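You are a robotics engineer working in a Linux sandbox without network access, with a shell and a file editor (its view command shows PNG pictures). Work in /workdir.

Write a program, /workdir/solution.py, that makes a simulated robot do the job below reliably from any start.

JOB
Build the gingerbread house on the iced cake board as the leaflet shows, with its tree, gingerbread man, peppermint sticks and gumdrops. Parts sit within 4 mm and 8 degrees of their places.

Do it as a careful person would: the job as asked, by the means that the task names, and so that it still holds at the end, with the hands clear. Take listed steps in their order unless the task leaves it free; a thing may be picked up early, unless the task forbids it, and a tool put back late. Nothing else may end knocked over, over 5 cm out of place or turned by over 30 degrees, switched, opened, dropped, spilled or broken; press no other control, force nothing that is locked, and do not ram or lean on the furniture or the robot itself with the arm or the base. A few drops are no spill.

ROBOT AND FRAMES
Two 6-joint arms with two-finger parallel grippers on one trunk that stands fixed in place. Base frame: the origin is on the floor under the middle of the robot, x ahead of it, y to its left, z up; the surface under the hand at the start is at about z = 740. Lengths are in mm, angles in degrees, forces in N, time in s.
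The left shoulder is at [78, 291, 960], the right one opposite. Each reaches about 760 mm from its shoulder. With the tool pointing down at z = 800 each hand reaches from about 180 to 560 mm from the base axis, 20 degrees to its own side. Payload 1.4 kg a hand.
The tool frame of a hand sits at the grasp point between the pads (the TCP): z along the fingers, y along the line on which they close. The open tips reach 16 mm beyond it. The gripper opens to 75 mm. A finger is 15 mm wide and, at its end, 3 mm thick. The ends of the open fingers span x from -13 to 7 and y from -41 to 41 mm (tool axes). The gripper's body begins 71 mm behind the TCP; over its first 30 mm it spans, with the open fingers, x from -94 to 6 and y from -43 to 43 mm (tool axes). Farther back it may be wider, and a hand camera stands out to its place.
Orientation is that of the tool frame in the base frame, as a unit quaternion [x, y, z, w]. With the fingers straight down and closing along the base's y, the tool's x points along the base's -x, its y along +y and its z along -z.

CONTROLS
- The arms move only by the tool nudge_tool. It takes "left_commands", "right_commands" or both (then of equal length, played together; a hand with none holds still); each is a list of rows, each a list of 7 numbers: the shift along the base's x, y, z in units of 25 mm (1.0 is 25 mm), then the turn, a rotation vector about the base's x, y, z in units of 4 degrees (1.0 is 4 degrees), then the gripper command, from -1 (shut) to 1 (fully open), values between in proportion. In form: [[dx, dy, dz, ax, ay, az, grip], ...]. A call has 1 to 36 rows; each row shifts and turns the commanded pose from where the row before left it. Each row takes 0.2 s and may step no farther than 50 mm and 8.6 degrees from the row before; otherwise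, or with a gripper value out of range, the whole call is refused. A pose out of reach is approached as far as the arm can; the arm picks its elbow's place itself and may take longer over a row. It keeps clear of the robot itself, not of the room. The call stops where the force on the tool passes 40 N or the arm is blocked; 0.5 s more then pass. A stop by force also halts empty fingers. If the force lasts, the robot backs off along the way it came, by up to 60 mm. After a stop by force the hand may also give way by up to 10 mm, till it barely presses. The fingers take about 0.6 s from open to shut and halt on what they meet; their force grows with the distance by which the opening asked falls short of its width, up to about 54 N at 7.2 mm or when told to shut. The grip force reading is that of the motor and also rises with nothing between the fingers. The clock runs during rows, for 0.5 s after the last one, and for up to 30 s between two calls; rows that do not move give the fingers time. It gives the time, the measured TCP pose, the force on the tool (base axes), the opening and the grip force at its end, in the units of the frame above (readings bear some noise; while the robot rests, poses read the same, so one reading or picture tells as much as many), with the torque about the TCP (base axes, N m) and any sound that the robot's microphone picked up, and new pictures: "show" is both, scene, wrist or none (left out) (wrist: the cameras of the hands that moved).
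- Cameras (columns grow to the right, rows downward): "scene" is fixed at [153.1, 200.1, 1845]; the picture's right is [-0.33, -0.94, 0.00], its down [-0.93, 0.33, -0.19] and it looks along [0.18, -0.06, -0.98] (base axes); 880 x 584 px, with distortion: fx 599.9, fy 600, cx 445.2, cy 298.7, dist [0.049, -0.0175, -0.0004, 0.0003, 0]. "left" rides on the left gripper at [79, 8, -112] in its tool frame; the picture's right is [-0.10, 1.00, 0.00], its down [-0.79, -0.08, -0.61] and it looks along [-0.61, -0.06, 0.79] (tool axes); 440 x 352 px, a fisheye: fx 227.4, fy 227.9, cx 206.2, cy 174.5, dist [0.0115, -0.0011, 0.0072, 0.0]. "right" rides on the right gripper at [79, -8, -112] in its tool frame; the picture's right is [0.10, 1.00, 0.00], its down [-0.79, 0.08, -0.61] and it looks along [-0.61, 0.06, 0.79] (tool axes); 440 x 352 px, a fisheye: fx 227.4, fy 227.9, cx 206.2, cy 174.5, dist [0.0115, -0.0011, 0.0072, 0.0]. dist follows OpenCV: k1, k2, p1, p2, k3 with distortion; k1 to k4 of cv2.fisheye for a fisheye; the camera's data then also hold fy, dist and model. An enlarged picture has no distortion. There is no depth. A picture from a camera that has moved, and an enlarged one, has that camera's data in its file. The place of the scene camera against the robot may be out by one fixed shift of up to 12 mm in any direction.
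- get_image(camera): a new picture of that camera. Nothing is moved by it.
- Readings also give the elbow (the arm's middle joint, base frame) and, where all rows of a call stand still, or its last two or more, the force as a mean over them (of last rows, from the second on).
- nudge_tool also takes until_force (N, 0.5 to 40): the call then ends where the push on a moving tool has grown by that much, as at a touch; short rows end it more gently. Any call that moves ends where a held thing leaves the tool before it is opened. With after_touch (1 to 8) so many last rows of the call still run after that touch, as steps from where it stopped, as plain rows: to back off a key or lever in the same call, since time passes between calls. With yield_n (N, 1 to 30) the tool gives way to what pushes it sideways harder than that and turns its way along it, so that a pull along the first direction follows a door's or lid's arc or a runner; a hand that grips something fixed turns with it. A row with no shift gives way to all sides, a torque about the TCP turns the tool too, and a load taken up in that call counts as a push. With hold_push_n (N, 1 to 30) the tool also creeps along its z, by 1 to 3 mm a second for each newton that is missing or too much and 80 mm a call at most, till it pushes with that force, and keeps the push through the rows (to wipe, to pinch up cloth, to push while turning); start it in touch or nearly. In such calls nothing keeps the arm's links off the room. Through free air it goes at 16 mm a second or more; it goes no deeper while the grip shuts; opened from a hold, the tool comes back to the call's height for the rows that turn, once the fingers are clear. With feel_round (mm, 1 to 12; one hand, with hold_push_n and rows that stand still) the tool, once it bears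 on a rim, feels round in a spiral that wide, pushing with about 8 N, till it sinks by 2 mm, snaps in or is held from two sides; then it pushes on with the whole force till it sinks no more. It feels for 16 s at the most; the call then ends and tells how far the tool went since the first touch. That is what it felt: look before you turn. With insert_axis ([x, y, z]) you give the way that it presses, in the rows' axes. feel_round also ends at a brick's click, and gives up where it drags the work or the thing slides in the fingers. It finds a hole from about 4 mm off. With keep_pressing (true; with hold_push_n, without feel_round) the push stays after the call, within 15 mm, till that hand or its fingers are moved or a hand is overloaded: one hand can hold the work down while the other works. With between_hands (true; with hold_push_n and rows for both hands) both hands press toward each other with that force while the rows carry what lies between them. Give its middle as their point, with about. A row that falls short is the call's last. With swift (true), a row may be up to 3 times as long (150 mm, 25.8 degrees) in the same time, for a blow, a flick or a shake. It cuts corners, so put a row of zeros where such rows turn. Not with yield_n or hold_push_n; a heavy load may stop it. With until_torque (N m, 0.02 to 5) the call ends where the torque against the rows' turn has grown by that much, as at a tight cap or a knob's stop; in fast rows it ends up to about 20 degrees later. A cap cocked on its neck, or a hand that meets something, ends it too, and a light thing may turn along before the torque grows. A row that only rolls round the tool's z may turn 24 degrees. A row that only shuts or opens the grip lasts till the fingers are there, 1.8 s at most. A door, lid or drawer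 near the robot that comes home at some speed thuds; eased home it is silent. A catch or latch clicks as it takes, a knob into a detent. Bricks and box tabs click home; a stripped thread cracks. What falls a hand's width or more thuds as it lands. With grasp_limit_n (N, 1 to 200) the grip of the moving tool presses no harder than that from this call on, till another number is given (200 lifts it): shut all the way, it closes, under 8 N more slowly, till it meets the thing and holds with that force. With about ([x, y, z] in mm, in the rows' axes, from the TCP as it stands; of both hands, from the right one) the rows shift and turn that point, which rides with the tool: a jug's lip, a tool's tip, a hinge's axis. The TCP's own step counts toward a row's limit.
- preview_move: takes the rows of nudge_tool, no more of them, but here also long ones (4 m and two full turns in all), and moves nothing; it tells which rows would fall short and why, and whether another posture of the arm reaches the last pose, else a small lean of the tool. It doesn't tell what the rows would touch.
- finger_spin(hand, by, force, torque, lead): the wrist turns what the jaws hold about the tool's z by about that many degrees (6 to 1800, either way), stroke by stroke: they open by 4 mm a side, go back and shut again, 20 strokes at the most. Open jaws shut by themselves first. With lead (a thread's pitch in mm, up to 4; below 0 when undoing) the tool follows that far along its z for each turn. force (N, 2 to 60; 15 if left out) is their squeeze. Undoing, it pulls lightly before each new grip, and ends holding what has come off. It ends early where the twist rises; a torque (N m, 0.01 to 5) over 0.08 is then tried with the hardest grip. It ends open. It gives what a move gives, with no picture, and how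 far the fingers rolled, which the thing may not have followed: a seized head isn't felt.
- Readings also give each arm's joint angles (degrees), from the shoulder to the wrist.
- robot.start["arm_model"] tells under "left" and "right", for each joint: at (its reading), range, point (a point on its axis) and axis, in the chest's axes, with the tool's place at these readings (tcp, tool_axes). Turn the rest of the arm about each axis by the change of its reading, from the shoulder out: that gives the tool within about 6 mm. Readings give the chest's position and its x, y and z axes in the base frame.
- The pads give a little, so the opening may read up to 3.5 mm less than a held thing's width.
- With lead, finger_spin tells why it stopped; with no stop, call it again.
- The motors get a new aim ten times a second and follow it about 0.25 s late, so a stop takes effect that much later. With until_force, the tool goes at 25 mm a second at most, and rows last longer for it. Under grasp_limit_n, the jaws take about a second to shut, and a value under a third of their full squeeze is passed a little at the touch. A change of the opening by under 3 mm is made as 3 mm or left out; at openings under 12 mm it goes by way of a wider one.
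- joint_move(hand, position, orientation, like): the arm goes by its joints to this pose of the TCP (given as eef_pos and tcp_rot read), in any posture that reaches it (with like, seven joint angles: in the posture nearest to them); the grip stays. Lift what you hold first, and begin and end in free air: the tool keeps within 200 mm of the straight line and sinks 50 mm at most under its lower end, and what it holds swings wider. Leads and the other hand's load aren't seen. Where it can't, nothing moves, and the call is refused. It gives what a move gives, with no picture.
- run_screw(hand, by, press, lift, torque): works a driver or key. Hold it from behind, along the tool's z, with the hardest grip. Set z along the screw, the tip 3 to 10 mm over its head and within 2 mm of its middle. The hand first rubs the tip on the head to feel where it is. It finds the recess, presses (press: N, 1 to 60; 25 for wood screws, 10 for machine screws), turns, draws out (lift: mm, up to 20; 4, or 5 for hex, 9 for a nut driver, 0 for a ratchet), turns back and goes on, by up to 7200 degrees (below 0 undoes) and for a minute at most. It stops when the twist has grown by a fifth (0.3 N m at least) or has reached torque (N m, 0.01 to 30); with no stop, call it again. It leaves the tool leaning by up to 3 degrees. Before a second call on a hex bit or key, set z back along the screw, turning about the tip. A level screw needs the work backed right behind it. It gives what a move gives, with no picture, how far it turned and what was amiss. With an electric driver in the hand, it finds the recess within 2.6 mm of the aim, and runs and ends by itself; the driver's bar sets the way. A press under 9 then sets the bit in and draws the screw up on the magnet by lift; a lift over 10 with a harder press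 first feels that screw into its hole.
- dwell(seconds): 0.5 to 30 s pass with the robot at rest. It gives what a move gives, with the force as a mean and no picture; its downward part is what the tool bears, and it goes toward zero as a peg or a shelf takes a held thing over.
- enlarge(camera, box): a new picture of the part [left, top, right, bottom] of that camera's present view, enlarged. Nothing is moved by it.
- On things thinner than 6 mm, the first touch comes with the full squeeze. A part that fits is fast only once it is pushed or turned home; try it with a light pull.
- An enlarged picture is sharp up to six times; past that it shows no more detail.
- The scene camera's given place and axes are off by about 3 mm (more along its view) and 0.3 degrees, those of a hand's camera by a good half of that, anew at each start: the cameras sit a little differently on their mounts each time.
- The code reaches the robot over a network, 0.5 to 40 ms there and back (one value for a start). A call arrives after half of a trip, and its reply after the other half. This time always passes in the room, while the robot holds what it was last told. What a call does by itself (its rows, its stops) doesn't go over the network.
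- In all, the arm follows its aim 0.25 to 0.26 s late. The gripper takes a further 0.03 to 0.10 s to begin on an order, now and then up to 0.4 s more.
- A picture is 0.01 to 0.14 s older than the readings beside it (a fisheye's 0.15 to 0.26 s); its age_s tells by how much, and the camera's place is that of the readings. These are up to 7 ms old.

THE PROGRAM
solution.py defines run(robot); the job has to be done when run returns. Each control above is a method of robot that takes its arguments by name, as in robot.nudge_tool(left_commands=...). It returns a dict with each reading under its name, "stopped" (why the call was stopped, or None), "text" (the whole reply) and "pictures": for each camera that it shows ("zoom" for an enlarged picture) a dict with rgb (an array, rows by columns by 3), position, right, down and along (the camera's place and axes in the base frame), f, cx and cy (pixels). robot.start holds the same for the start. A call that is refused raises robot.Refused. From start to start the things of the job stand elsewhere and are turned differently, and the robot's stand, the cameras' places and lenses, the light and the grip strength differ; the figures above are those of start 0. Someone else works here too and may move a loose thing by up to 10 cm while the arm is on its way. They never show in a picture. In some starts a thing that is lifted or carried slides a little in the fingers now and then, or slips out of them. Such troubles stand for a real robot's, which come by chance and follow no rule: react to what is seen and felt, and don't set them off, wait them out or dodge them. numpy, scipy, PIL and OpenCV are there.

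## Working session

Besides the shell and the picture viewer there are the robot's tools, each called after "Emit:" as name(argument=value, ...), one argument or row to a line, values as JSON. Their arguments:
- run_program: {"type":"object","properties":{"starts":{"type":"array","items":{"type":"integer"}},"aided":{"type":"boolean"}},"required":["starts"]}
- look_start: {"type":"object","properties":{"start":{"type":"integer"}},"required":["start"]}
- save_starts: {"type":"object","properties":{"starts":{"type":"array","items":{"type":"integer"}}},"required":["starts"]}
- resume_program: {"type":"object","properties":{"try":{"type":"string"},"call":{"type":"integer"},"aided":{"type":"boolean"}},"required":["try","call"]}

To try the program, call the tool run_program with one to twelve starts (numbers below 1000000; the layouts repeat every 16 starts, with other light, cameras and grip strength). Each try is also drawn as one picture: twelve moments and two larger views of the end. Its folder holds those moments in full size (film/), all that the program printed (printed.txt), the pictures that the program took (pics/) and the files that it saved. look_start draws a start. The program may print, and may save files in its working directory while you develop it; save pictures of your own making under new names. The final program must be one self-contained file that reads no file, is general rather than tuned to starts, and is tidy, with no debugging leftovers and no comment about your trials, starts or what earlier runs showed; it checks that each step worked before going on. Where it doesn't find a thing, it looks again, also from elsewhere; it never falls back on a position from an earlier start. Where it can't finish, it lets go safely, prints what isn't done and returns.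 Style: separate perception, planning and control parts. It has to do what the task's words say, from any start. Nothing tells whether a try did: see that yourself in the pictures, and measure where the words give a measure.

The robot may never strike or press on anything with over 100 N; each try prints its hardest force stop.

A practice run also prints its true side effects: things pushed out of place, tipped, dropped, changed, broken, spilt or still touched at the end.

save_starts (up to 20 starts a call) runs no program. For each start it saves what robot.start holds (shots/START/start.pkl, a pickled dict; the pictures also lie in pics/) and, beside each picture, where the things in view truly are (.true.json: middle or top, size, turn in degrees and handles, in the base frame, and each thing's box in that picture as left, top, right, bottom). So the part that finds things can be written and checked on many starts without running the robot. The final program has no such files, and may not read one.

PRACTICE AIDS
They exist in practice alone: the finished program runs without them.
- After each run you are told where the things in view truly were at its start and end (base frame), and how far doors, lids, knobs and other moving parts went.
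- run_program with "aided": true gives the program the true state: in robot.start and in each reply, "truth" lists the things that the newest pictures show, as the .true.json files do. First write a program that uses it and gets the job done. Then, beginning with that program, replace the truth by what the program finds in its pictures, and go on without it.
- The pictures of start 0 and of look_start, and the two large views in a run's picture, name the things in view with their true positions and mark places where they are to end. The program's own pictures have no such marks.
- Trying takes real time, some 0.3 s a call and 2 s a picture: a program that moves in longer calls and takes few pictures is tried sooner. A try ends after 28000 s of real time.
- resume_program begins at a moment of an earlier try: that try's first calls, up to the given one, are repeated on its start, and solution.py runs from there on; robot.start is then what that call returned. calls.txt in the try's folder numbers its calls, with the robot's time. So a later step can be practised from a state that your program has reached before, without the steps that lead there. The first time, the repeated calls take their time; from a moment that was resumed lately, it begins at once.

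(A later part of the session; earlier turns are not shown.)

```bash
cd /workdir/dev; cat src/j_plan.py src/d_vision.py
```

```text
from i_space import *

# ======================================================================================
# Planning: which hand takes a part, and how
# ======================================================================================

DOWN = turn(Y, 180)
PAD_DEPTH = 7.0
# Where the middle of the pads may lie on a part: (x, z) in its frame, and the same mirrored.
GRIP_SPOTS = {"wall": [(0, 42), (20, 42), (0, 51)], "window gable": [(0, 84), (24, 70)], "doorway gable": [(0, 82), (24, 68)],
              "door": [], "man": [(0, 34), (0, 44)], "lower tree half": [(0, 31), (12, 43), (11, 63)],
              "upper tree half": [(14, 43), (18, 41), (13, 64)], "roof": [(0, 16)], "chimney": [(0, 39)], "stick": [(0, 48)],
              **dict.fromkeys(GUMDROPS, [(0, 13.5)])}
# Grips from edge to edge: their height and span. The thin door breaks if it is taken by its faces.
EDGE_GRIPS = {"door": (34, 29.8), "lower tree half": (61.5, 35.2), "upper tree half": (61.5, 35.2)}
LIFT_OUT = 32.0
# By how much the fingers are opened beyond a part's width.
PICK_MARGINS, PLACE_MARGIN = (20.0, 10.0), 9.5
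LEAST_CLEARANCE = 1.0
# A transfer that costs more than this is at the edge of the arm's range; one that cannot be made counts as so much.
STRAINED, IMPOSSIBLE, RELAY = 5.6, 40.0, 1.0
# The ways in which the board may be drawn into better reach: x, y and turn.
BOARD_SHIFTS = [(*(42 * turn(Z, way)[:2, 0]), yaw) for way in (180, 155, 205, 120, 240) for yaw in (0, 12, -12, 24, -24)]


class Grasp:
    """The tool's pose in a part's frame, with the width between the fingers and how awkward it is."""

    def __init__(self, x, z, yaw, tilt, width, cost=0.0):
        self.local = shift(x, 0, z) @ turn(Z, yaw) @ turn(Y, tilt) @ DOWN @ shift(z=-PAD_DEPTH)
        self.width, self.cost = width, cost + (tilt / 35) ** 2 + (x / 30) ** 2


@lru_cache(maxsize=None)
def grasps(name):
    tilts = range(-60, 61, 5)
    if name == "board":
        return [Grasp(HOUSE[0] + WALL_SPACING / 2, 11.5, yaw, tilt, 21) for yaw, tilt in product((90, 270), tilts)]
    spots = sorted({(side * x, z) for x, z in GRIP_SPOTS[name] for side in (1, -1)})
    if name in COOKIES:
        widths = {0: COOKIE, 180: COOKIE}
    elif name == "chimney":
        widths = {0: 30, 90: 36, 180: 30, 270: 36}
    else:
        widths = dict.fromkeys(range(0, 360, 15), 10 if name == "stick" else 19.5)
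    # A roof that is pinched along the ridge has its slots too close together.
    costs = {yaw: 2 * np.cos(np.radians(yaw)) ** 2 * (name == "roof") for yaw in widths}
    found = [Grasp(x, z, yaw, tilt, widths[yaw], costs[yaw]) for (x, z), yaw, tilt in product(spots, widths, tilts)]
    if name in EDGE_GRIPS:
        found += [Grasp(0, EDGE_GRIPS[name][0], yaw, tilt, EDGE_GRIPS[name][1], 2.5) for yaw, tilt in product((90, 270), tilts)]
    points = surface(SHAPES[name], 4.0)[0]
    return [g for g in found if apply(inverse(g.local), points)[:, 2].min() > -54]


def strain(arm, poses):
    """How hard tool poses are on an arm: small well inside its range, infinite outside."""
    postures = arm.linkage.posture(poses)
    low, high = arm.limits.T
    room = np.minimum(postures - low, high - postures) - LIMIT_MARGIN
    with np.errstate(invalid="ignore", over="ignore"):
        return np.where(np.all(room > 0, axis=-1), 2 * np.exp(-room / np.radians([8, 8, 12, 2, 8, 8])).sum(axis=-1), np.inf)


def raised(T, heights, direction=Z):
    """One or many poses, moved by each of the heights; the heights run along a new first axis."""
    return np.array([shift(*(h * direction)) @ T for h in heights])


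class Transfer:
    """A way to move one part: the arm, the grasp, the part's lean as it is taken, and its place on the step's site."""

    def __init__(self, part, step, arm, grasp, lean, place, cost=0.0):
        self.part, self.step, self.arm, self.grasp, self.lean, self.place, self.cost = part, step, arm, grasp, lean, place, cost
        self.margin, self.last, self.back = PICK_MARGINS[0], self, None

    def pick_pose(self):
        return self.part.world @ turn(X, self.lean) @ self.grasp.local


def reachable_transfers(arms, part, step, site):
    """All transfers that the arms can reach with the step's site at that pose, the easiest first."""
    options = grasps(part.name)
    G, own = np.array([g.local for g in options]), np.array([g.cost for g in options])
    leans = (0, -3, 3, -6, 6, -9, 9, -11, 11) if part.name in COOKIES else (0,)
    found = []
    for arm in arms:
        picks = np.array([strain(arm, raised(part.world @ turn(X, lean) @ G, (0, LIFT_OUT))).max(axis=0) + (lean / 6) ** 2
                          for lean in leans])
        for place in step.places:
            T = site @ place
            costs = own + picks.min(axis=0) + strain(arm, raised(T @ G, (0, step.entry + 14), T[:3, 2])).max(axis=0)
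            found += [Transfer(part, step, arm, options[i], leans[picks[:, i].argmin()], place, costs[i]) for i in np.nonzero(costs < 99)[0]]
    return sorted(found, key=lambda transfer: transfer.cost)


def plan_transfer(scene, part, step):
    """The transfer that is easiest on the arm and leaves the hand most room; None if there is none."""
    spaces = {arm: Space(scene, arm, without=[part], other_postures=[]) for arm in scene.arms}

    def crowding(arm, poses, gap):
        room = spaces[arm].clearance(arm.linkage.posture(poses), gap).min()
        return 4 * np.exp(-(room - LEAST_CLEARANCE) / 3) if room > LEAST_CLEARANCE else np.inf

    picks, best, tried, site = {}, None, 0, (step.site or scene.board).world
    for transfer in reachable_transfers(scene.arms, part, step, site):
        if best and (transfer.cost > best.cost or tried > 150):
            break
        arm, grasp, T = transfer.arm, transfer.grasp, site @ transfer.place
        if (part, arm, grasp) in scene.failed:
            continue
        if (arm, grasp) not in picks:
            way = raised(transfer.pick_pose(), (3, 18, LIFT_OUT))
            picks[arm, grasp] = min((crowding(arm, way, grasp.width + margin) + 1.5 * i, margin) for i, margin in enumerate(PICK_MARGINS))
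        cost, transfer.margin = picks[arm, grasp]
        if np.isfinite(cost):
            transfer.cost += cost + crowding(arm, raised(T @ grasp.local, (3, 15, 35), T[:3, 2]), grasp.width + PLACE_MARGIN)
            tried += 1
            if transfer.cost < (best.cost if best else np.inf):
                best = transfer
    return best


def parking(scene, part, site, place):
    """The step of putting a part down in a rack or holder, or on the table."""
    if site in (None, scene.ground):
        return Step(part.name, place, ((5, 0),), drop=7.0, site=scene.ground)
    return Step(part.name, place, ((9, 1) if part.name in COOKIES else (12, 0),), site=site)


def free_places(scene, part):
    """Where a part can be put down, to be taken up again in another way."""
    if part.name in COOKIES:
        slots = [(rack, slot) for rack in {part.parent, *scene.named("wide rack")} for _, slot in PACKED.get(rack.name, ())]
        return [parking(scene, part, rack, slot) for rack, slot in slots
                if all(b.parent is not rack or gap_between(b.local, slot)[0] > 20 for b in scene.things)]
    room = Space(scene, scene.arms[0], without=[part]).tree
    spots = [(x, y, TABLE_Z) for y, x in product((-140, 140, -220, 220, -300, 300), (260, 340, 420))]
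    clear = [spot for spot in spots if room.query(spot)[0] > 35 + np.abs(part.mesh.triangles[..., :2]).max() * 1.3]
    return [parking(scene, part, None, shift(*spot)) for spot in clear[:4] if part.name != "stick"]


def plan_part(scene, part, step):
    """The best transfer of a part to its place, or else to where it can be taken up again and then brought there."""
    best = plan_transfer(scene, part, step)
    for stop in free_places(scene, part) if not best or best.cost > STRAINED + RELAY else ():
        first = plan_transfer(scene, part, stop)
        if first:
            with scene.supposing(part, stop.site, first.place):
                first.last = plan_transfer(scene, part, step)
            first.cost = max(first.cost, first.last.cost, STRAINED - RELAY) + RELAY if first.last else np.inf
            best = first if first.cost < (best.cost if best else np.inf) else best
    return best


def plan_group(scene, steps, taken=()):
    """Transfers for as many of the steps as can be done, in the best order and with the best choice of parts."""
    plans = [[]]
    for step in steps:
        for part in scene.loose(step.name):
            first = None if part in taken else plan_part(scene, part, step)
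            if first:
                with scene.supposing(part, scene.board, first.last.place):
                    plans.append([first, *plan_group(scene, [s for s in steps if s is not step], (*taken, part))])
    return min(plans, key=lambda plan: (-len(plan), sum(transfer.cost for transfer in plan)))


def rehearse(scene, groups, most=np.inf):
    """How far the transfers of the whole job go beyond what is easy on the arms; it gives up beyond most."""
    excess = 0.0
    with ExitStack() as supposed:
        for steps in groups:
            plan = plan_group(scene, steps)
            excess += sum(max(transfer.cost - STRAINED + 1, 0) ** 2 for transfer in plan) + IMPOSSIBLE * (len(steps) - len(plan))
            if excess > most:
                break
            for transfer in plan:
                supposed.enter_context(scene.supposing(transfer.part, scene.board, transfer.last.place))
    return excess


def plan_board_shift(scene, groups):
    """A transfer that draws the board a little way to where the job is easier; None if it stands well enough."""
    board, best, least = scene.board, None, rehearse(scene, groups) - 2
    others = np.vstack([apply(b.world, surface(b.mesh, 4.0)[0]) for b in scene.things if b is not board])
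    log("rehearsed", least + 2)
    for x, y, yaw in BOARD_SHIFTS:
        place = inverse(board.world) @ shift(x, y) @ board.world @ turn(Z, yaw)
        passed = np.vstack([apply(inverse(board.world @ blend(np.eye(4), place, share)), others) for share in (0.3, 0.6, 1)])
        clear = np.all(np.any(np.abs(passed[:, :2]) > BOARD_HALF - 2, axis=1))
        transfer = plan_transfer(scene, board, Step("board", place)) if least > 0 and clear else None
        if transfer:
            with scene.supposing(board, None, board.world @ place):
                excess = rehearse(scene, groups, least)
            log("  shifted", x, y, yaw, transfer.cost, excess)
            if excess < least:
                best, least = transfer, excess - 0.5
    return best
from c_hand import *

# ======================================================================================
# Perception: pictures, and fitting the outlines of known shapes to them
# ======================================================================================

# How far (pixels) edges are sought in the successive rounds of a fit.
NARROW, WIDE = (8, 5, 3), (24, 16, 10, 6, 3)
SCATTERED_FITS = 10
STEP_KERNEL = np.array([0.7, 1, 0.8, 0, -0.8, -1, -0.7]) / 2.5
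LINE_KERNEL = np.array([-0.6, -0.7, -0.4, 0.2, 0.9, 1.2, 0.9, 0.2, -0.4, -0.7, -0.6]) / 2.5


class Body:
    """A frame whose pose is estimated, relative to its parent; it may carry a mesh."""

    def __init__(self, name, local, mesh=None, parent=None):
        self.name, self.local, self.mesh, self.parent = name, local, mesh, parent
        self.squash = np.eye(4)

    @property
    def world(self):
        return self.parent.world @ self.local if self.parent else self.local

    @property
    def position(self):
        return self.world[:3, 3]

    def chain(self):
        return [self] + (self.parent.chain() if self.parent else [])

    def attach(self, parent):
        self.local = inverse(parent.world) @ self.world if parent else self.world
        self.parent = parent


class View:
    """One picture, as chroma, with its lens and the Body of the camera that took it."""

    def __init__(self, picture, camera):
        self.camera = camera
        self.rgb = np.asarray(picture["rgb"])
        self.size = np.array(self.rgb.shape[1::-1])
        self.f = np.array([picture["f"], picture.get("fy", picture["f"])])
        self.centre = np.array([picture["cx"], picture["cy"]])
        self.model, self.dist = picture.get("model"), picture.get("dist")
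        logs = np.log(cv2.GaussianBlur(self.rgb.astype(np.float32), (0, 0), 0.8) + DARK_LEVEL)
        self.chroma = np.dstack([logs[..., 0] - logs[..., 1], logs[..., 1] - logs[..., 2], logs.mean(axis=2)])

    def fixed(self, frame=None):
        """The same picture with its camera fixed where it is now: in the world, or against a Body."""
        view = copy(self)
        view.camera = Body("camera", self.camera.world)
        view.camera.attach(frame)
        return view

    def pixels(self, points):
        """Where points in the camera's frame show; nan for those behind it."""
        xy = points[..., :2] / np.where(points[..., 2:] > 1e-3, points[..., 2:], np.nan)
        r = np.maximum(np.linalg.norm(xy, axis=-1, keepdims=True), 1e-9)
        if self.model == "fisheye":
            angle = np.arctan(r)
            xy = xy / r * angle * np.polyval([*self.dist[::-1], 1], angle ** 2)
        return xy * self.f + self.centre

    def holds(self, pixels, border=2):
        inside = np.all((pixels > border) & (pixels < self.size - 1 - border), axis=-1)
        if self.model == "fisheye":
            inside &= np.linalg.norm(pixels - self.centre, axis=-1) < FISHEYE_RADIUS
        return inside

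    def sample(self, pixels, image=None):
        grid = np.nan_to_num(pixels, nan=-9.0).astype(np.float32)
        return cv2.remap(self.chroma if image is None else image, grid, None, cv2.INTER_LINEAR,
                         borderMode=cv2.BORDER_REPLICATE)

    def ray(self, pixels):
        """The inverse of pixels, as unit rays."""
        xy = (pixels - self.centre) / self.f
        if self.model != "fisheye":
            return unit(np.concatenate([xy, np.ones_like(xy[..., :1])], axis=-1))
        angle = np.linalg.norm(xy, axis=-1, keepdims=True)
        angle /= np.polyval([*self.dist[::-1], 1], angle ** 2)
        return np.concatenate([unit(xy) * np.sin(angle), np.cos(angle)], axis=-1)


class Sight:
    """Casts rays from a camera at a set of bodies."""

    def __init__(self, camera, bodies):
        to_camera = inverse(camera.world)
        t = np.concatenate([apply(to_camera @ b.world, b.mesh.triangles) for b in bodies])
        material = np.concatenate([b.mesh.material for b in bodies])
        owner = np.concatenate([np.full(len(b.mesh.material), i) for i, b in enumerate(bodies)])
        normal = np.cross(t[:, 1] - t[:, 0], t[:, 2] - t[:, 0])
        level = np.sum(normal * t[:, 0], axis=1)
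        front = (level < -1e-6) & (t[:, :, 2].max(axis=1) > 0)
        t, self.normal, self.level = t[front], normal[front], level[front]
        self.material, self.owner = material[front], owner[front]
        self.walls = [np.cross(t[:, k], t[:, k - 1]).astype(np.float32) for k in range(3)]

    def cast(self, rays):
        """Distance, material and body index of what each unit ray meets first."""
        narrow = rays.astype(np.float32)
        hit = narrow @ self.walls[0].T >= 0
        for wall in self.walls[1:]:
            hit &= narrow @ wall.T >= 0
        ray, face = np.nonzero(hit)
        depth = self.level[face] / np.sum(self.normal[face] * rays[ray], axis=1)
        order = np.argsort(-depth)
        distance, material, owner = np.full(len(rays), 1e5), np.full(len(rays), TABLE), np.full(len(rays), -1)
        ray, face = ray[order], face[order]
        distance[ray], material[ray], owner[ray] = depth[order], self.material[face], self.owner[face]
        return distance, material, owner


class Outline:
    """Points on the visible outline of one body in one view, and the edges found for them."""

    def __init__(self, view, body, sight, search_reach):
        self.view, self.body, mesh, coarse = view, body, body.mesh, search_reach > 6
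        T = inverse(view.camera.world) @ body.world
        eye = inverse(T)[:3, 3]
        self.f = min(view.f[0], np.linalg.norm(eye - mesh.ends[:, 0].mean(axis=0)) / FINEST_DETAIL)
        facing = np.sum(mesh.sides * unit(eye - mesh.ends[:, :1]), axis=2)
        lines = (facing[:, 0] > 0.25) & (search_reach < 20)
        edges = np.nonzero(np.where(mesh.edge_material == PIPING, lines, facing[:, 0] * facing[:, 1] < 0))[0]
        a, b = apply(T, mesh.ends[edges, 0]), apply(T, mesh.ends[edges, 1])
        length = np.linalg.norm(unit(a) - unit(b), axis=1) * self.f / (7 if coarse else 5)
        marks = np.arange(0.5, length.sum())
        k = np.searchsorted(np.cumsum(length), marks)
        part = ((np.cumsum(length)[k] - marks) / length[k])[:, None]
        points = a[k] * part + b[k] * (1 - part)
        inside = view.holds(view.pixels(points), 4)
        points, k = points[inside], k[inside]
        out = unit(np.cross(points, (b - a)[k]))
        out *= np.copysign(1, np.sum(out * (mesh.sides[edges[k]].sum(axis=1) @ T[:3, :3].T), axis=1))[:, None]
        rays, reach, pixel = unit(points), np.linalg.norm(points, axis=1), 1 / self.f
        free = sight.cast(unit(rays + 0.3 * pixel * out))[0] > reach - 1.5
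        _, within, _ = sight.cast(unit(rays - 2 * pixel * out))
        _, beyond, _ = sight.cast(unit(rays + 3 * pixel * out))
        own = mesh.edge_material[edges[k]]
        step = CHROMA[own] - CHROMA[beyond]
        keep = free & np.where(own == PIPING, (within == BROWN) & (beyond == BROWN), within == own) & TRACKED[own] & (beyond != UNSURE)
        keep &= (np.linalg.norm(step, axis=1) > (LEAST_COARSE_STEP if coarse else LEAST_STEP)) & (coarse | (within != ICING))
        self.points, self.step = apply(inverse(T), points[keep]), step[keep]
        self.rays, self.out, self.is_line = rays[keep], out[keep], own[keep] == PIPING
        self.planes, self.weight = self.out, np.zeros(len(self.out))

    def search(self, reach):
        """Looks across each point, up to reach pixels, for the expected step in colour or the thin line."""
        if not len(self.points):
            return
        pixel, width = 1 / self.f, len(LINE_KERNEL) // 2
        offsets = np.arange(-reach - width, reach + width + 1.0)
        rays = self.rays[:, None] + offsets[None, :, None] * pixel * self.out[:, None]
        along = np.cross(self.rays, self.out)[:, None] * pixel
        colour = sum(self.view.sample(self.view.pixels(rays + s * along)) for s in (-1.5, 0, 1.5)) / 3
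        profile = np.einsum("ntc,nc->nt", colour, self.step / np.sum(self.step ** 2, axis=1, keepdims=True))
        drop = np.where(self.is_line[:, None], *(cv2.filter2D(profile, -1, k[None]) for k in (LINE_KERNEL, STEP_KERNEL)))
        drop, offsets = drop[:, width:-width], offsets[width:-width]
        peak = (drop[:, 1:-1] >= drop[:, :-2]) & (drop[:, 1:-1] > drop[:, 2:])
        merit = peak * np.minimum(drop[:, 1:-1], 0.6) * np.exp(-0.5 * (offsets[1:-1] / reach) ** 2)
        n, best = np.arange(len(drop)), merit.argmax(axis=1) + 1
        before, at, after = drop[n, best - 1], drop[n, best], drop[n, best + 1]
        found = offsets[best] + np.clip((before - after) / (2 * (before - 2 * at + after) - 1e-9), -0.5, 0.5)
        # Blur carries the lighter side's colour into the darker side.
        lighter = colour[n, best + width + 3, 2] - colour[n, best + width - 3, 2]
        found += 0.59 * BLUR * self.view.f[0] ** -1 * self.f * lighter * ~self.is_line
        self.planes = self.out - (found * pixel)[:, None] * self.rays
        self.weight = np.clip((at - 0.15) / 0.25, 0, 1) * (merit[n, best - 1] > 0)

    def misses(self):
        """How far (pixels) each point lies outside the edge found for it."""
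        points = apply(inverse(self.view.camera.world) @ self.body.world, self.points)
        return np.sum(self.planes * unit(points), axis=1) * self.f

    def slopes(self, frame):
        """Change of the misses with a small motion of the body in the given frame's axes."""
        camera = self.view.camera.world
        points = apply(self.body.world, self.points)
        scale = self.f / np.linalg.norm(points - camera[:3, 3], axis=1)
        normals = self.planes @ camera[:3, :3].T @ frame[:3, :3]
        return np.c_[normals, np.cross(apply(inverse(frame), points), normals)] * scale[:, None]


class Fit:
    """Adjusts the poses of the free bodies till the outlines of the watched ones match the views.

    free maps a Body to the spread (mm and degrees, in its own axes) of its present pose. With scatter, a random
    generator, the fit sets out from poses that are drawn from those spreads.
    """

    def __init__(self, views, watched, others, free, reaches, scatter=None):
        self.free = list(free)
        self.start = [b.local.copy() for b in self.free]
        spread = np.concatenate([np.r_[s[:3], np.radians(s[3:])] for s in map(np.array, free.values())])
        self.prior = np.diag(1 / np.maximum(spread, 1e-6) ** 2)
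        if scatter:
            for body, change in zip(self.free, scatter.normal(0, 1.5 * spread).reshape(-1, 6)):
                body.local = body.local @ twist_pose(change)
        bodies = [b for b in dict.fromkeys([*watched, *others]) if b.mesh]
        for reach in reaches:
            sights = {camera: Sight(camera, bodies) for camera in {v.camera for v in views}}
            self.outlines = [Outline(v, b, sights[v.camera], reach) for v in views for b in watched]
            self.outlines = [o for o in self.outlines if len(o.points)]
            for outline in self.outlines:
                outline.search(reach)
            for scale in np.maximum(np.array([0.6, 0.35, 0.2, 0.15]) * reach, 0.8):
                self._step(scale)

    def _step(self, scale):
        offset = np.concatenate([pose_twist(inverse(T) @ b.local) for T, b in zip(self.start, self.free)])
        information, pull = self.prior.copy(), self.prior @ offset
        for outline in self.outlines:
            miss = outline.misses()
            weight = outline.weight / (1 + (miss / scale) ** 2) ** 2 / EDGE_NOISE ** 2
            slopes = np.zeros((len(miss), len(offset)))
            for i, body in enumerate(self.free):
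                sign = (body in outline.body.chain()) - (body in outline.view.camera.chain())
                if sign:
                    slopes[:, 6 * i:6 * i + 6] = sign * outline.slopes(body.world)
            information += slopes.T @ (slopes * weight[:, None])
            pull += slopes.T @ (weight * miss)
        for body, change in zip(self.free, -np.linalg.solve(information, pull).reshape(-1, 6)):
            body.local = body.local @ twist_pose(change)

    def support(self, bodies, camera=None):
        """How many outline points of the bodies lie on an edge, and their share of all their points."""
        chosen = [o for o in self.outlines if o.body in bodies and camera in (None, o.view.camera)]
        good = sum(int(np.sum((o.weight > 0.3) & (np.abs(o.misses()) < 1.8))) for o in chosen)
        return good, good / max(sum(len(o.points) for o in chosen), 1)

    def closeness(self, body):
        """From 0 to 1: how closely a body's outline follows the edges."""
        merits = [o.weight / (1 + o.misses() ** 2) for o in self.outlines if o.body is body]
        return float(np.mean(np.concatenate(merits))) if merits else 0.0


def best_fit(views, watched, others, free, enough=0.0):
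    """The fit that the views support best, of several; more are tried while too little of the first watched body shows."""
    start, results = [b.local for b in free], []
    for reaches, scatter in [(NARROW, None), (WIDE, None), *[(WIDE, np.random.default_rng(0))] * SCATTERED_FITS]:
        for body, local in zip(free, start):
            body.local = local
        fit = Fit(views, watched, others, free, reaches, scatter)
        good, share = fit.support(watched)
        results.append((good * share, fit.support(watched[:1])[1], fit, [b.local for b in free]))
        _, share, fit, poses = max(results, key=lambda result: result[0])
        if len(results) > 1 and share >= enough:
            break
    log("    scattered", len(results), results[1][1], share) if len(results) > 2 else 0
    for body, local in zip(free, poses):
        body.local = local
    return fit
```

```bash
cd /workdir/dev; cat src/i_space.py; cat build.py | head -80; ls ../tries 2>/dev/null | tail -5; ls ..
```

```text
from h_scene import *

# ======================================================================================
# Planning: free space, routes and viewpoints
# ======================================================================================

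BACKDROP_TOP = 1030.0
LIMIT_MARGIN = np.radians([3, 3, 6, 2, 4, 7])
FAR, ARMS_APART = 60.0, 46.0
TUCKED = np.radians([0, -25, 100, 83, 90, 0])


def carried(T, points):
    """Points of the tool's frame under each of many tool poses."""
    return points @ T[:, :3, :3].transpose(0, 2, 1) + T[:, None, :3, 3]


def arm_balls(arm, postures, gap):
    """Centres (for each posture) and radii of the balls that fill a hand and then the arm's links."""
    joints, T = arm.linkage.frames(postures)
    hand = hand_balls(gap)
    links = [np.linspace(joints[:, i], joints[:, i + 1], count, axis=1) for i, count in enumerate((8, 8, 3))]
    return np.concatenate([carried(T, hand[:, :3]), *links], axis=1), np.r_[hand[:, 3], np.full(19, 42.0)]


def bulk(arm, postures, gap):
    """Centres and radii of the few large balls by which the arms keep clear of each other."""
    centres, radii = arm_balls(arm, postures, gap)
    tips = carried(arm.linkage.tool(postures), np.array([(0, 0, 0), (-25, 0, -35)]))
    return np.concatenate([centres[:, radii > 15], tips], axis=1), np.r_[radii[radii > 15], gap / 2 + 12, gap / 2 + 18]


def within_limits(arm, postures, share=1.0):
    low, high = arm.limits.T
    with np.errstate(invalid="ignore"):
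        return np.all((postures > low + share * LIMIT_MARGIN) & (postures < high - share * LIMIT_MARGIN), axis=-1)


class Space:
    """The room that one arm has among the things, the table, the backdrop and the robot itself."""

    def __init__(self, scene, arm, without=(), other_postures=None):
        self.scene, self.arm = scene, arm
        things = [b for b in scene.unseen or scene.things if b not in without and arm.tool not in b.chain()]
        self.tree = cKDTree(np.vstack([np.zeros(3), *(apply(b.world, surface(b.mesh, 4.0)[0]) for b in things)]))
        other = scene.other(arm)
        self.others = np.array([(*other.linkage.base, 60)])
        for posture in [other.posture] if other_postures is None else other_postures:
            centres, radii = bulk(other, posture[None], other.gap)
            self.others = np.vstack([self.others, np.c_[centres[0], radii]])

    def things_at(self, centres):
        return np.minimum(self.tree.query(centres, distance_upper_bound=FAR + 42)[0], centres[..., 2] - TABLE_Z)

    def room_at(self, centres):
        x, y, z = np.moveaxis(centres, -1, 0)
        backdrop = np.maximum(self.scene.backdrop(y, z) - x, z - BACKDROP_TOP)
        local = apply(inverse(self.scene.mount.world), centres)
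        mount = np.linalg.norm(np.maximum(np.maximum(MOUNT_LOW - local, local - MOUNT_HIGH), 0), axis=-1)
        return np.minimum(backdrop, mount)

    def robot_at(self, centres):
        return np.min(np.linalg.norm(centres[..., None, :] - self.others[:, :3], axis=-1) - self.others[:, 3], axis=-1)

    def apart(self, postures, gap):
        """How much farther from the other arm each posture is than the robot insists on."""
        centres, radii = bulk(self.arm, postures, gap)
        return np.min(self.robot_at(centres) - radii, axis=1) - ARMS_APART

    def clearance(self, postures, gap, load=None):
        """The least distance to anything, for each posture; load is points in the tool's frame."""
        postures = np.reshape(postures, (-1, 6))
        if not np.all(np.isfinite(postures)):
            return np.full(len(postures), -FAR)
        centres, radii = arm_balls(self.arm, postures, gap)
        hand, upper_arm = slice(0, -19), slice(-19, -11)
        large = radii > 7
        trunk = np.concatenate([centres[:, upper_arm], np.tile(self.arm.linkage.base - 55 * Z, (len(centres), 1, 1))], 1)
        own = np.linalg.norm(centres[:, hand][:, large[hand], None] - trunk[:, None], axis=-1).min(axis=-1) - 42
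        found = [self.things_at(centres) - radii, self.room_at(centres) - radii,
                 self.apart(postures, gap)[:, None], own - radii[hand][large[hand]]]
        if load is not None:
            points = carried(self.arm.linkage.tool(postures), load)
            found += [self.things_at(points), self.room_at(points), self.robot_at(points[:, ::8]) - 12]
        self.found = found  # DEV
        return np.minimum(np.concatenate(found, axis=1).min(axis=1), FAR)

    def is_open(self, first, last, gap, load, margin):
        """Whether the joints can go straight from one posture to another; the ends may be tighter than the way."""
        count = int(np.max(np.abs(last - first) * (550, 550, 450, 300, 200, 130)) / 10) + 2
        postures = np.linspace(first, last, count)
        tips = self.arm.linkage.tool(postures)[:, :3, 3]
        found = self.clearance(postures, gap, load)
        ends = [found[i] - 2 + 0.25 * np.linalg.norm(tips - tips[i], axis=1) for i in (0, -1)]
        return bool(np.all(found >= np.minimum(margin, np.minimum(*ends))))

    def route(self, first, last, gap, load=None, margin=22.0):
        """Postures to pass between two postures, or None; it rises over things, or draws the arm in."""
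        def escapes(posture):
            T = self.arm.linkage.tool(posture)
            raised = [self.arm.linkage.posture(shift(z=h) @ T) for h in (35, 80, 130)]
            raised += [posture - np.radians([0, a, b, 0, 0, 0]) for a, b in ((8, 0), (16, 0), (20, -8), (28, 0))]
            tucked = np.r_[posture[0], TUCKED[1:4], posture[4:]]
            ways = [[]] + [[q] for q in raised if within_limits(self.arm, q)]
            return ways + [way + [tucked] for way in ways]

        @lru_cache(maxsize=None)
        def open_leg(a, b):
            return self.is_open(np.array(a), np.array(b), gap, load, margin)

        ways = [[first, *a, *b[::-1], last] for a in escapes(first) for b in escapes(last)]
        for way in sorted(ways, key=lambda w: np.sum(np.abs(np.diff(w, axis=0))[:, :4].max(axis=1) + 0.1)):
            stops = way[1:-1]
            if np.all(self.clearance(stops, gap, load) >= margin) if stops else True:
                if all(open_leg(tuple(a), tuple(b)) for a, b in zip(way, way[1:])):
                    return stops
        return None


def viewpoints(arm, target, distances, elevations, rolls=(0,), row=80):
    """Postures, with their camera poses, that show the target in the clear upper half of the picture."""
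    heading = np.degrees(np.arctan2(*(target - arm.linkage.base)[1::-1]))
    aside = turn(X, np.degrees((row - arm.lens.centre[1]) / arm.lens.f[1]))
    cameras = np.array([shift(*target) @ turn(Z, heading + azimuth + 90) @ turn(X, 90 + elevation) @ turn(Z, roll)
                        @ shift(z=-distance) @ aside for azimuth, elevation, distance, roll
                        in product(range(-120, 121, 20), elevations, distances, rolls)])
    postures = arm.linkage.posture(cameras @ inverse(arm.camera.local))
    good = within_limits(arm, postures)
    return postures[good], cameras[good]


def load_of(arm):
    """Points of the part that an arm holds, in the tool's frame."""
    return apply(arm.held.local, surface(arm.held.mesh, 8.0)[0]) if arm.held else None


def spread_out(postures, count):
    """So many postures that differ most from each other, in an order that makes a short tour."""
    scaled = postures * (1, 1, 1, 1, 1, 0.6)
    chosen = [int(np.argmin(np.linalg.norm(scaled - scaled.mean(axis=0), axis=1)))]
    while len(chosen) < min(count, len(postures)):
        chosen.append(int(np.linalg.norm(scaled[:, None] - scaled[chosen], axis=2).min(axis=1).argmax()))
    tour = [chosen.pop(0)]
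    while chosen:
        tour.append(chosen.pop(int(np.abs(scaled[chosen] - scaled[tour[-1]]).max(axis=1).argmin())))
    return postures[tour]


def watching_postures(scene, arm, points, normals, lowest=0.0, other_postures=None, count=14):
    """Postures from which an arm's camera shows much of a surface, the best first; long normals count for more."""
    middle = points.mean(axis=0)
    nearest = max(210, 2.2 * np.linalg.norm(points - middle, axis=1).max())
    postures, cameras = viewpoints(arm, middle, nearest + np.array([0, 60, 120, 190]), (20, 30, 40, 50, 62, 75), (-35, 0, 35))
    postures, cameras = np.vstack([postures, arm.posture]), np.concatenate([cameras, arm.camera.world[None]])
    eyes = cameras[:, :3, 3]
    facing = np.maximum(unit(eyes - middle) @ normals.T, 0)
    pixels = arm.lens.pixels(np.einsum("nji,nj->ni", cameras[:, :3, :3], middle - eyes))
    framed = np.all(np.abs(pixels - (arm.lens.centre[0], 80)) < (120, 45), axis=1)
    framed &= arm.linkage.tool(postures)[:, 2, 3] > lowest
    ease = framed * (1 - 0.08 * np.abs(postures - arm.posture).max(axis=1)) / np.sqrt(np.linalg.norm(eyes - middle, axis=1))
    ease[-1] *= 1.25
    space, found, tried = Space(scene, arm, other_postures=other_postures), [], []
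    bodies = [b for b in scene.near(middle) if b not in arm.parts]
    for i in np.argsort(-ease * facing.mean(axis=1)):
        if len(found) == count or ease[i] <= 0:
            break
        if all(np.linalg.norm(eyes[i] - eyes[k]) > 60 for k in tried) and space.clearance(postures[i], arm.gap)[0] > 25:
            rays = apply(inverse(cameras[i]), points)
            shown = Sight(Body("camera", cameras[i]), bodies).cast(unit(rays))[0] > np.linalg.norm(rays, axis=1) - 2
            tried.append(i)
            if np.sum(facing[i] * shown) > 0.15 * np.sum(facing[i]):
                found.append((ease[i] * np.mean(facing[i] * shown), i))
    return [postures[i] for _, i in sorted(found, reverse=True)]
"""build.py [final | extra.py]: joins src/*.py into /workdir/solution.py"""
import sys,glob,re
arg=sys.argv[1] if len(sys.argv)>1 else ''
parts=[]
for f in sorted(glob.glob('/workdir/dev/src/?_*.py')):
    s=open(f).read(); s=re.sub(r'^from [a-z]_\w+ import \*\n+','',s,flags=re.M); parts.append(s.strip('\n'))
s='\n\n\n'.join(parts)+'\n'
if arg=='final':
    s=re.sub(r'^\s*log\(.*\n','',s,flags=re.M); s=re.sub(r'^.*# DEV\n','',s,flags=re.M)
else:
    if arg: s+='\n\n'+open(arg).read()
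    s+=open('/workdir/dev/recorder.py').read()
open('/workdir/solution.py','w').write(s); compile(s,'solution.py','exec'); print(len(s.splitlines()),'lines')
dev
pics
runs
shots
solution.py
start0
```

```bash
cd /workdir/dev; cat lg.sh; cat sheet.py; cat dev_*.py 2>/dev/null | head -150; ls
```

```text
#!/bin/bash
# lg.sh RUN first last [all]: the log between two calls
pat='board \(\(|  look|bases|creep'; [ -n "$4" ] && pat='^$'
awk -v a=$2 -v b=$3 '{n=substr($1,2)+0; if (substr($1,1,1)!="[") n=last; last=n} n>=a && n<=b' /workdir/runs/$1/log.txt | grep -vE "$pat" | sed -E 's/^\[([0-9]+) [0-9]+s\] +/\1 /; s/-0\.0/0/g; s/\.0([] ,)])/\1/g; s/\.00//g' | cut -c1-${W:-170}
"""sheet.py RUN first last [step] : contact sheet of the fit overlays"""
from tools import *
import sys,os
run=glob.glob('/workdir/runs/'+sys.argv[1])[0]; want=sys.argv[2:]
fs=sorted(glob.glob(run+'/fits/*.jpg'))
def ok(n):
    for w in want:
        a,_,b=w.partition('-')
        if int(a)<=n<=int(b or a): return True
ims=[]
for f in fs:
    n=int(os.path.basename(f)[:4])
    if ok(n):
        im=cv2.imread(f)
        for k in range(im.shape[1]//440):
            t=im[:,440*k:440*k+440].copy(); cv2.putText(t,str(n),(4,18),0,0.6,(0,255,255),2); ims.append(t)
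n=len(ims); cols=min(n,4 if n>6 else 3); grid(ims,cols,(440,440) if n<=6 else (380,380))
bak
base0.py
boardP.pkl
board_fit.py
build.py
calib.pkl
calib2.pkl
calib_fit.py
dbg.py
ed.py
fake.py
fingerP.pkl
finger_fit.py
fric.py
fz.py
jl.py
lg.sh
lint.py
looks.py
partsP.pkl
parts_param.py
plan2.py
plan3.py
plan4.py
plan5.py
plan_test.py
py
recorder.py
replay.py
rerun.py
shape.py
sheet.py
src
state.py
survey_test.py
tools.py
tr.py
truth.py
z13.pkl
z5.pkl
z6.pkl
```

```bash
cd /workdir/dev; cat recorder.py; ls ../runs | tail; grep -E "SET|DONE" ../runs/037_start41/log.txt | cut -c1-1500; ls ../runs/037_start41/ ../runs/037_start41/pics | tail -30
```

```text
# ---------------- development only ----------------
import pickle as _pickle, sys as _sys, traceback as _tb, time as _time
class _Recorder:
    def __init__(s, robot):
        s._r, s.start, s.Refused, s.n = robot, robot.start, robot.Refused, 0
        s._f = open('calls.pkl', 'wb'); s._dump('start', {}, robot.start); s.clock = 0; s.base = 0; s.truth = robot.start.get('truth')
    def _dump(s, name, args, reply):
        light = dict(reply)
        if 'pictures' in light: light['pictures'] = {k: {a: b for a, b in p.items() if a != 'rgb'} for k, p in light['pictures'].items()}
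        _pickle.dump((s.n, name, args, light), s._f); s._f.flush()
    def __getattr__(s, name):
        def call(**args):
            s.n += 1
            reply = getattr(s._r, name)(**args); s._dump(name, args, reply); s.clock = reply.get('clock', s.clock)
            if reply.get('truth'):
                t = reply['truth']; t = t['things'] if isinstance(t, dict) else t; names = {x['name'] for x in t}
                old = s.truth or []; old = old['things'] if isinstance(old, dict) else old
                s.truth = t + [x for x in old if sum(y['name'] == x['name'] for y in t) < sum(y['name'] == x['name'] for y in old) and all(np.linalg.norm(np.subtract(y['centre'], x['centre'])) > 6 or y['name'] != x['name'] or ('tree' in x['name'] and abs((y['yaw'] - x['yaw'] + 90) % 180 - 90) > 45) for y in t)]
            return reply
        return call
_LOG = None; _ROBOT = None
def _f(a):
    if isinstance(a, (float, np.floating)): return f'{a:.2f}'
    if isinstance(a, np.ndarray): return '[' + ' '.join(f'{v:.1f}' for v in a.ravel()) + ']'
    if isinstance(a, (list, tuple)): return '(' + ','.join(_f(v) for v in a) + ')'
    return str(a)
def log(*a):
    print(f'[{_ROBOT.n} {_ROBOT.clock:.0f}s]', *map(_f, a), file=_LOG, flush=True)
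def degrees_of(T):
    v = pose_twist(T); v[3:] = np.degrees(v[3:]); return v
_SCENE = None
_view_init = View.__init__
def _numbered(s, picture, camera):
    _view_init(s, picture, camera); s.n = _ROBOT.n if _ROBOT else 0
View.__init__ = _numbered
def _bodies():
    return [*_SCENE.things, _SCENE.mount, *(b for a in _SCENE.arms for b in (*a.parts, a.camera))]
def show(fit, views):
    import os
    B = _bodies(); ix = lambda b: B.index(b) if b in B else None
    with open('looks.pkl', 'ab') as f:
        _pickle.dump(dict(n=_ROBOT.n, bodies=[(b.name, b.local, ix(b.parent), _SCENE.places.get(b)) for b in B], views=[(v.n, ix(v.camera)) for v in views],
                          free=[ix(b) for b in fit.free], start=fit.start, prior=np.diag(fit.prior) ** -0.5, watched=sorted({ix(o.body) for o in fit.outlines}), truth=_ROBOT.truth,
                          tints=[_SCENE.tints.get(a) for a in _SCENE.arms]), f)
    os.makedirs('fits', exist_ok=True); ims = []
    for view in views:
        im = np.clip(view.rgb[..., ::-1] * (150 / max(np.percentile(view.rgb, 80), 30)), 0, 255).astype('u1').copy()
        for o in fit.outlines:
            if o.view is not view: continue
            px = view.pixels(apply(inverse(view.camera.world) @ o.body.world, o.points))
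            for p, mi, w in zip(px, o.misses(), o.weight):
                if np.isfinite(p).all() and np.abs(p).max() < 2000:
                    cv2.circle(im, tuple(np.round(p * 16).astype(int).tolist()), 14, (0, 255, 0) if w > 0.3 and abs(mi) < 1.8 else (0, 0, 255), -1, cv2.LINE_AA, 4)
        pad = np.zeros((440, 440, 3), 'u1'); pad[:im.shape[0], :im.shape[1]] = im[:440, :440]; ims.append(pad)
    cv2.imwrite(f'fits/{_ROBOT.n:04d}.jpg', np.hstack(ims))
def true_place(part, transfer):
    if getattr(getattr(transfer, "step", None), "site", None): return None
    t = _ROBOT.truth
    if not t: return None
    t = t['things'] if isinstance(t, dict) else t
    b = [x for x in t if 'board' in x['name']]
    if b: _ROBOT.board = b[0]
    b = _ROBOT.board; B = inverse(shift(*b['centre'][:2], 750) @ turn(Z, b['yaw'])); c = apply(transfer.place, corners(part).mean(axis=0))
    key = part.name.split()[-1] if 'tree' not in part.name else 'tree'
    t = [x for x in t if key in x['name']]
    if not t: return None
    x = min(t, key=lambda x: np.linalg.norm(apply(B, x['centre']) - c))
    return transfer.place[:3, :3].T @ (apply(B, x['centre']) - c), int((x['yaw'] - b['yaw'] + 45) % 90 - 45), x['tilt']
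def true_all(scene):
    class T: pass
    out = []
    for part, place in scene.places.items():
        T.place = place; t = true_place(part, T)
        out.append(f"\n    {part.name}: {_f(t)}")
    return ''.join(out)
def _key(r):
    return np.r_[r['left_eef_pos'], r['right_eef_pos'], r['left_joint angles'], r['right_joint angles'], r['clock'] / 10]
def checkpoint(scene):
    reply = _ROBOT.dwell(seconds=0.5)
    state = dict(things=[(b.name, b.local, scene.things.index(b.parent) if b.parent in scene.things else None, scene.places.get(b)) for b in scene.things],
                 arms=[(a.aim, a.offsets, a.bias, a.sag, a.opening, a.camera.local, scene.tints[a]) for a in scene.arms], far=scene.far_edge, table=scene.table, mount=scene.mount.local,
                 start=_ROBOT.first, n=_ROBOT.n, truth=_ROBOT.truth, extra={k: v for k, v in scene.__dict__.items() if k in ('board_start',)})
    _pickle.dump(state, open(f'state_{_ROBOT.n}.pkl', 'wb')); np.save(f'state_{_ROBOT.n}.npy', _key(reply)); log('STATE', _ROBOT.n, 'cpu', _time.process_time())
_STATE = None
def _resume(robot):
    global _STATE
    import glob
    robot.first = robot.start
    if robot.start['clock'] < 1: return
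    d, f = min((np.linalg.norm(np.load(f) - _key(robot.start)), f) for f in sorted(glob.glob('/workdir/runs/*/state_*.npy'), reverse=True))
    _STATE = _pickle.load(open(f[:-3] + 'pkl', 'rb')); robot.first = _STATE['start']; robot.n = _STATE['n']; robot.truth = _STATE['truth']
    robot.now, robot.start = robot.start, robot.first
    log('resumed', f, d)
def resumed(scene):
    global _SCENE
    state, _SCENE = _STATE, scene
    if not state: return None
    scene.things = [Body(n, T, SHAPES[n]) for n, T, p, _ in state['things']]; scene.board = scene.things[0]; scene.unseen = []; scene.far_edge = state['far']
    scene.table, scene.mount.local = state['table'], state['mount']; scene.__dict__.update(state['extra'])
    for b, (n, T, p, place) in zip(scene.things, state['things']):
        b.parent = None if p is None else scene.things[p]
        if place is not None: scene.places[b] = place
    for a, s in zip(scene.arms, state['arms']):
        a.aim, a.offsets, a.bias, a.sag, a.opening, a.camera.local, scene.tints[a] = s; a._note(_ROBOT.now); a.wanted = a.read
    return scene
_survey, _leaflet, _build = survey, leaflet, build
def survey(scene):
    if not resumed(scene): _survey(scene)
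def leaflet():
    if not _SCENE: return _leaflet()
    return [[s for s in g if not any(b.name == s.name and any(np.allclose(place, p) for p in s.places) for b, place in _SCENE.places.items())] for g in _leaflet()]
def build(scene, steps):
    checkpoint(scene); return _build(scene, steps)
_run = run
def run(robot):
    global _LOG, _ROBOT
    np.set_printoptions(suppress=True, precision=2, linewidth=200)
    _ROBOT = _Recorder(robot); _LOG = open('log.txt', 'w')
    _resume(_ROBOT)
    try: _run(_ROBOT)
    except Exception:
        _tb.print_exc(file=_LOG); _LOG.flush(); print("CRASH", _tb.format_exc().splitlines()[-1])
029_start45
029_start46
030_start41
031_start41
032_start41
033_start33
034_start33
035_start41
036_start41
037_start41
[855 1090s]   SET yellow gumdrop [0.8 0.4 0.7 -0.7 -1.0 -0.1] (30,0.91) TRUE ([-97.1 -91.8 -9.5],11,0)
[910 1146s]   SET green gumdrop [-1.1 0.9 0.7 0.5 0.1 -0.0] (28,0.82) TRUE ([-0.6 1.8 -0.5],-23,0)
[962 1203s]   SET red gumdrop [-1.0 1.0 0.4 0.1 0.0 -0.2] (30,0.88) TRUE ([0.0 1.0 -0.5],-2,0)
[1021 1287s]   SET stick [0.2 0.8 2.2 0.2 -0.6 -0.2] (33,0.33) TRUE ([-0.3 0.3 0.0],30,0)
[1075 1376s]   SET stick [-0.2 0.1 -0.4 -1.1 -0.3 -0.2] (36,0.40) TRUE ([0.4 0.4 0.0],0,0)
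[1077 1387s] DONE () 
950_zoom.json
950_zoom.png
951_zoom.json
951_zoom.png
965_zoom.json
965_zoom.png
966_zoom.json
966_zoom.png
969_zoom.json
969_zoom.png
971_zoom.json
971_zoom.png
973_zoom.json
973_zoom.png
978_zoom.json
978_zoom.png
985_zoom.json
985_zoom.png
988_zoom.json
988_zoom.png
989_zoom.json
989_zoom.png
991_zoom.json
991_zoom.png
992_zoom.json
992_zoom.png
995_zoom.json
995_zoom.png
996_zoom.json
996_zoom.png
```

```bash
cd /workdir/dev; ./lg.sh 037_start41 963 1077 | head -90; tail -18 ../runs/037_start41/log.txt; grep -h -A8 -i '"name": "[a-z ]*stick' ../shots/0/pics/*scene*.true.json | head -40; ./py sheet.py 037_start41 978 985 992 1005-1012
```

```text
963 STATE 963 cpu 24.33
963 PLAN stick right 0.60 0 20 [0 0.3 -0.9 0 -2.4 54.6] 
969 hover 10 [2.5 -0.3 1.1] [0 -0.2 0]
973 down [0.3 0.3 -0.8] 28.60 0.10
974 gripped 7.20 22.40
980 lifted 7.20 22.50
981 in hand (14,0.25) [-0.2 0.6 0.4 0.3 -0.4 0]
988 hover 23.20 [24.5] off [0.6 0.6] place [0.6 -0.6 24.5 -0.1 -0.2 0.4] TRUE ([0.6 -0.1 21],31,0) astray ()
993 moved 16.70 True [17.3] off [0.2 0.6] place [0.2 0.6 17.3 -0.2 -0.1 0] TRUE ([0.2 1.2 14],30,1) astray ()
999 moved 7.20 True [7.4] off [0.1 0.6] place [0.1 -0.6 7.4 -0.1 0 -0.2] TRUE ([0.6 -0.1 4],30,1) astray ()
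1004 scattered 12 0.32 0.31
1004 moved -1 False [3] off [0.1 0.2] place [0.1 0.2 3 -0.1 -0.1 -0.3] TRUE ([0.2 1.2 0],30,1) astray ()
1007 scattered 12 0.30 0.33
1007 moved -1 False [2.7] off [0.1 1] place [-0.1 1 2.7 0.1 -0.1 -0.4] TRUE ([0.2 1.2 0],30,1) astray ()
1021 scattered 12 0.33 0.33
1021 SET stick [0.2 0.8 2.2 0.2 -0.6 -0.2] (33,0.33) TRUE ([-0.3 0.3 0],30,0)
1022 STATE 1022 cpu 56.11
1022 PLAN stick right 0.70 0 20 [0 0.4 -0.9 0 -3 54.3] 
1028 hover 10 [0.8 -0.4 0] [0 -0.1 0]
1033 down [0.2 -0.4 0.2] 30.20 0
1034 gripped 6.20 37.70
1038 lifted 7 6.80
1039 in hand (7,0.13) [-0.2 -1.3 -2.1 2.7 -0.5 0]
1043 scattered 4 0.31 0.38
1046 scattered 12 0.18 0.18
1046 hover 23.20 [24.5] off [0.3 0.2] place [0.3 0.2 24.5 -0.5 -0.6 -0.2] TRUE ([-0.7 2.3 34],-1,2) astray ()
1051 scattered 12 0.26 0.26
1051 moved 16.70 True [17.3] off [0.4 0.3] place [-0.4 0.3 17.3 -1.2 -1 -0.3] TRUE ([-0.7 2.3 26],-1,2) astray ()
1057 scattered 12 0.32 0.30
1057 moved 7.20 True [6.4] off [0.7 0.1] place [-0.7 0.1 6.4 -1.8 -1 -0.4] TRUE ([-0.7 3.3 15],-1,2) astray ()
1062 scattered 12 0.31 0.31
1062 moved -1 True [-1.2] off [0.1 0.3] place [-0.1 -0.3 -1.2 -2.2 -1.4 -0.4] TRUE ([-0.7 2.3 8],-1,2) astray ()
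1075 SET stick [-0.2 0.1 -0.4 -1.1 -0.3 -0.2] (36,0.40) TRUE ([0.4 0.4 0],0,0)
1077 DONE () 
    wall: ([-0.4 -0.9 0],0,0)
    wall: ([0.1 -0.3 0],0,0)
    doorway gable: ([0.9 1.4 -0.5],0,0)
    window gable: ([0.9 1.1 -0.5],-1,0)
    door: ([-0.5 0.3 0],0,0)
    man: ([0.1 0.1 0.2],1,0)
    lower tree half: ([0.2 1.8 0],1,0)
    upper tree half: ([-1.8 0.2 0],1,0)
    roof: ([-1.4 2 -1.2],0,38)
    roof: ([2.8 2.5 -0.1],0,38)
    chimney: ([0.4 0.2 0.7],0,0)
    yellow gumdrop: ([-24.5 21.2 -0.5],-23,0)
    green gumdrop: ([-0.9 0.4 -0.5],-23,0)
    red gumdrop: ([-1 0.8 -0.5],-2,0)
    stick: ([-0.3 0.3 0],30,0)
    stick: ([0.4 0.4 0],0,0)
[1075 1376s]   SET stick [-0.2 0.1 -0.4 -1.1 -0.3 -0.2] (36,0.40) TRUE ([0.4 0.4 0.0],0,0)
[1077 1387s] DONE () 
    wall: ([-0.4 -0.9 0.0],0,0)
    wall: ([0.1 -0.3 0.0],0,0)
    doorway gable: ([0.9 1.4 -0.5],0,0)
    window gable: ([0.9 1.1 -0.5],-1,0)
    door: ([-0.5 0.3 0.0],0,0)
    man: ([0.1 0.1 0.2],1,0)
    lower tree half: ([0.2 1.8 0.0],1,0)
    upper tree half: ([-1.8 0.2 0.0],1,0)
    roof: ([-1.4 2.0 -1.2],0,38)
    roof: ([2.8 2.5 -0.1],0,38)
    chimney: ([0.4 0.2 0.7],0,0)
    yellow gumdrop: ([-24.5 21.2 -0.5],-23,0)
    green gumdrop: ([-0.9 0.4 -0.5],-23,0)
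    red gumdrop: ([-1.0 0.8 -0.5],-2,0)
    stick: ([-0.3 0.3 0.0],30,0)
    stick: ([0.4 0.4 0.0],0,0)
{"time_s": 0.0, "things": [{"name": "iced cake board", "centre": [421.0, 13.0, 752.0], "size": [270.0, 210.0, 24.0], "yaw": 173.0, "tilt": 0, "foot_top_z": [740.0, 764.0], "box": [449, 172, 565, 329]}, {"name": "gingerbread wall", "centre": [360.0, 250.0, 779.0], "size": [124.0, 6.0, 62.0], "yaw": -95.0, "tilt": 0, "foot_top_z": [748.0, 810.0], "box": [345, 313, 382, 330]}, {"name": "doorway gable", "centre": [463.0, 241.0, 801.0], "size": [114.0, 6.0, 107.0], "yaw": -95.0, "tilt": 0, "foot_top_z": [748.0, 855.0], "box": [335, 249, 382, 275]}, {"name": "tree half", "centre": [487.0, 419.0, 789.0], "size": [62.0, 6.0, 82.0], "yaw": -97.0, "tilt": 0, "foot_top_z": [748.0, 830.0], "box": [255, 272, 291, 290]}, {"name": "gingerbread roof", "centre": [351.0, -426.0, 752.0], "size": [82.0, 132.0, 25.0], "yaw": -160.0, "tilt": 0, "foot_top_z": [740.0, 765.0], "box": [684, 170, 767, 245]}, {"name": "gingerbread wall", "centre": [411.0, 246.0, 779.0], "size": [124.0, 6.0, 62.0], "yaw": -95.0, "tilt": 0, "foot_top_z": [748.0, 810.0], "box": [338, 283, 382, 302]}, {"name": "window gable", "centre": [515.0, 237.0, 801.0], "size": [114.0, 6.0, 107.0], "yaw": -95.0, "tilt": 0, "foot_top_z": [748.0, 855.0], "box": [328, 219, 387, 249]}, {"name": "tree half", "centre": [539.0, 412.0, 789.0], "size": [62.0, 6.0, 82.0], "yaw": -97.0, "tilt": 0, "foot_top_z": [748.0, 830.0], "box": [251, 244, 286, 263]}, {"name": "gingerbread roof", "centre": [395.0, -206.0, 752.0], "size": [82.0, 132.0, 25.0], "yaw": 1.0, "tilt": 0, "foot_top_z": [740.0, 765.0], "box": [567, 193, 649, 255]}, {"name": "gingerbread door cookie", "centre": [384.0, 432.0, 773.0], "size": [30.0, 6.0, 50.0], "yaw": -97.0, "tilt":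 0, "foot_top_z": [748.0, 798.0], "box": [270, 334, 292, 344]}, {"name": "gingerbread man", "centre": [436.0, 426.0, 778.0], "size": [45.0, 6.0, 60.0], "yaw": -97.0, "tilt": 0, "foot_top_z": [748.0, 808.0], "box": [262, 304, 289, 316]}, {"name": "gingerbread chimney", "centre": [479.0, -453.0, 763.0], "size": [36.0, 30.0, 47.0], "yaw": -34.0, "tilt": 0, "foot_top_z": [740.0, 787.0], "box": [702, 123, 730, 153]}, {"name": "peppermint stick", "centre": [478.0, -202.0, 775.0], "size": [10.0, 10.0, 62.0], "yaw": -91.0, "tilt": 0, "foot_top_z": [744.0, 806.0], "box": [588, 170, 599, 186]}, {"name": "peppermint stick", "centre": [478.0, -242.0, 775.0], "size": [10.0, 10.0, 62.0], "yaw": -91.0, "tilt": 0, "foot_top_z": [744.0, 806.0], "box": [607, 163, 621, 180]}, {"name": "red gumdrop", "centre": [288.0, -185.0, 750.0], "size": [21.0, 21.0, 19.0], "yaw": -28.0, "tilt": 0, "foot_top_z": [740.0, 759.0], "box": [613, 273, 625, 286]}, {"name": "green gumdrop", "centre": [467.0, -304.0, 750.0], "size": [21.0, 21.0, 19.0], "yaw": -119.0, "tilt": 0, "foot_top_z": [740.0, 759.0], "box": [635, 167, 648, 179]}]}
```

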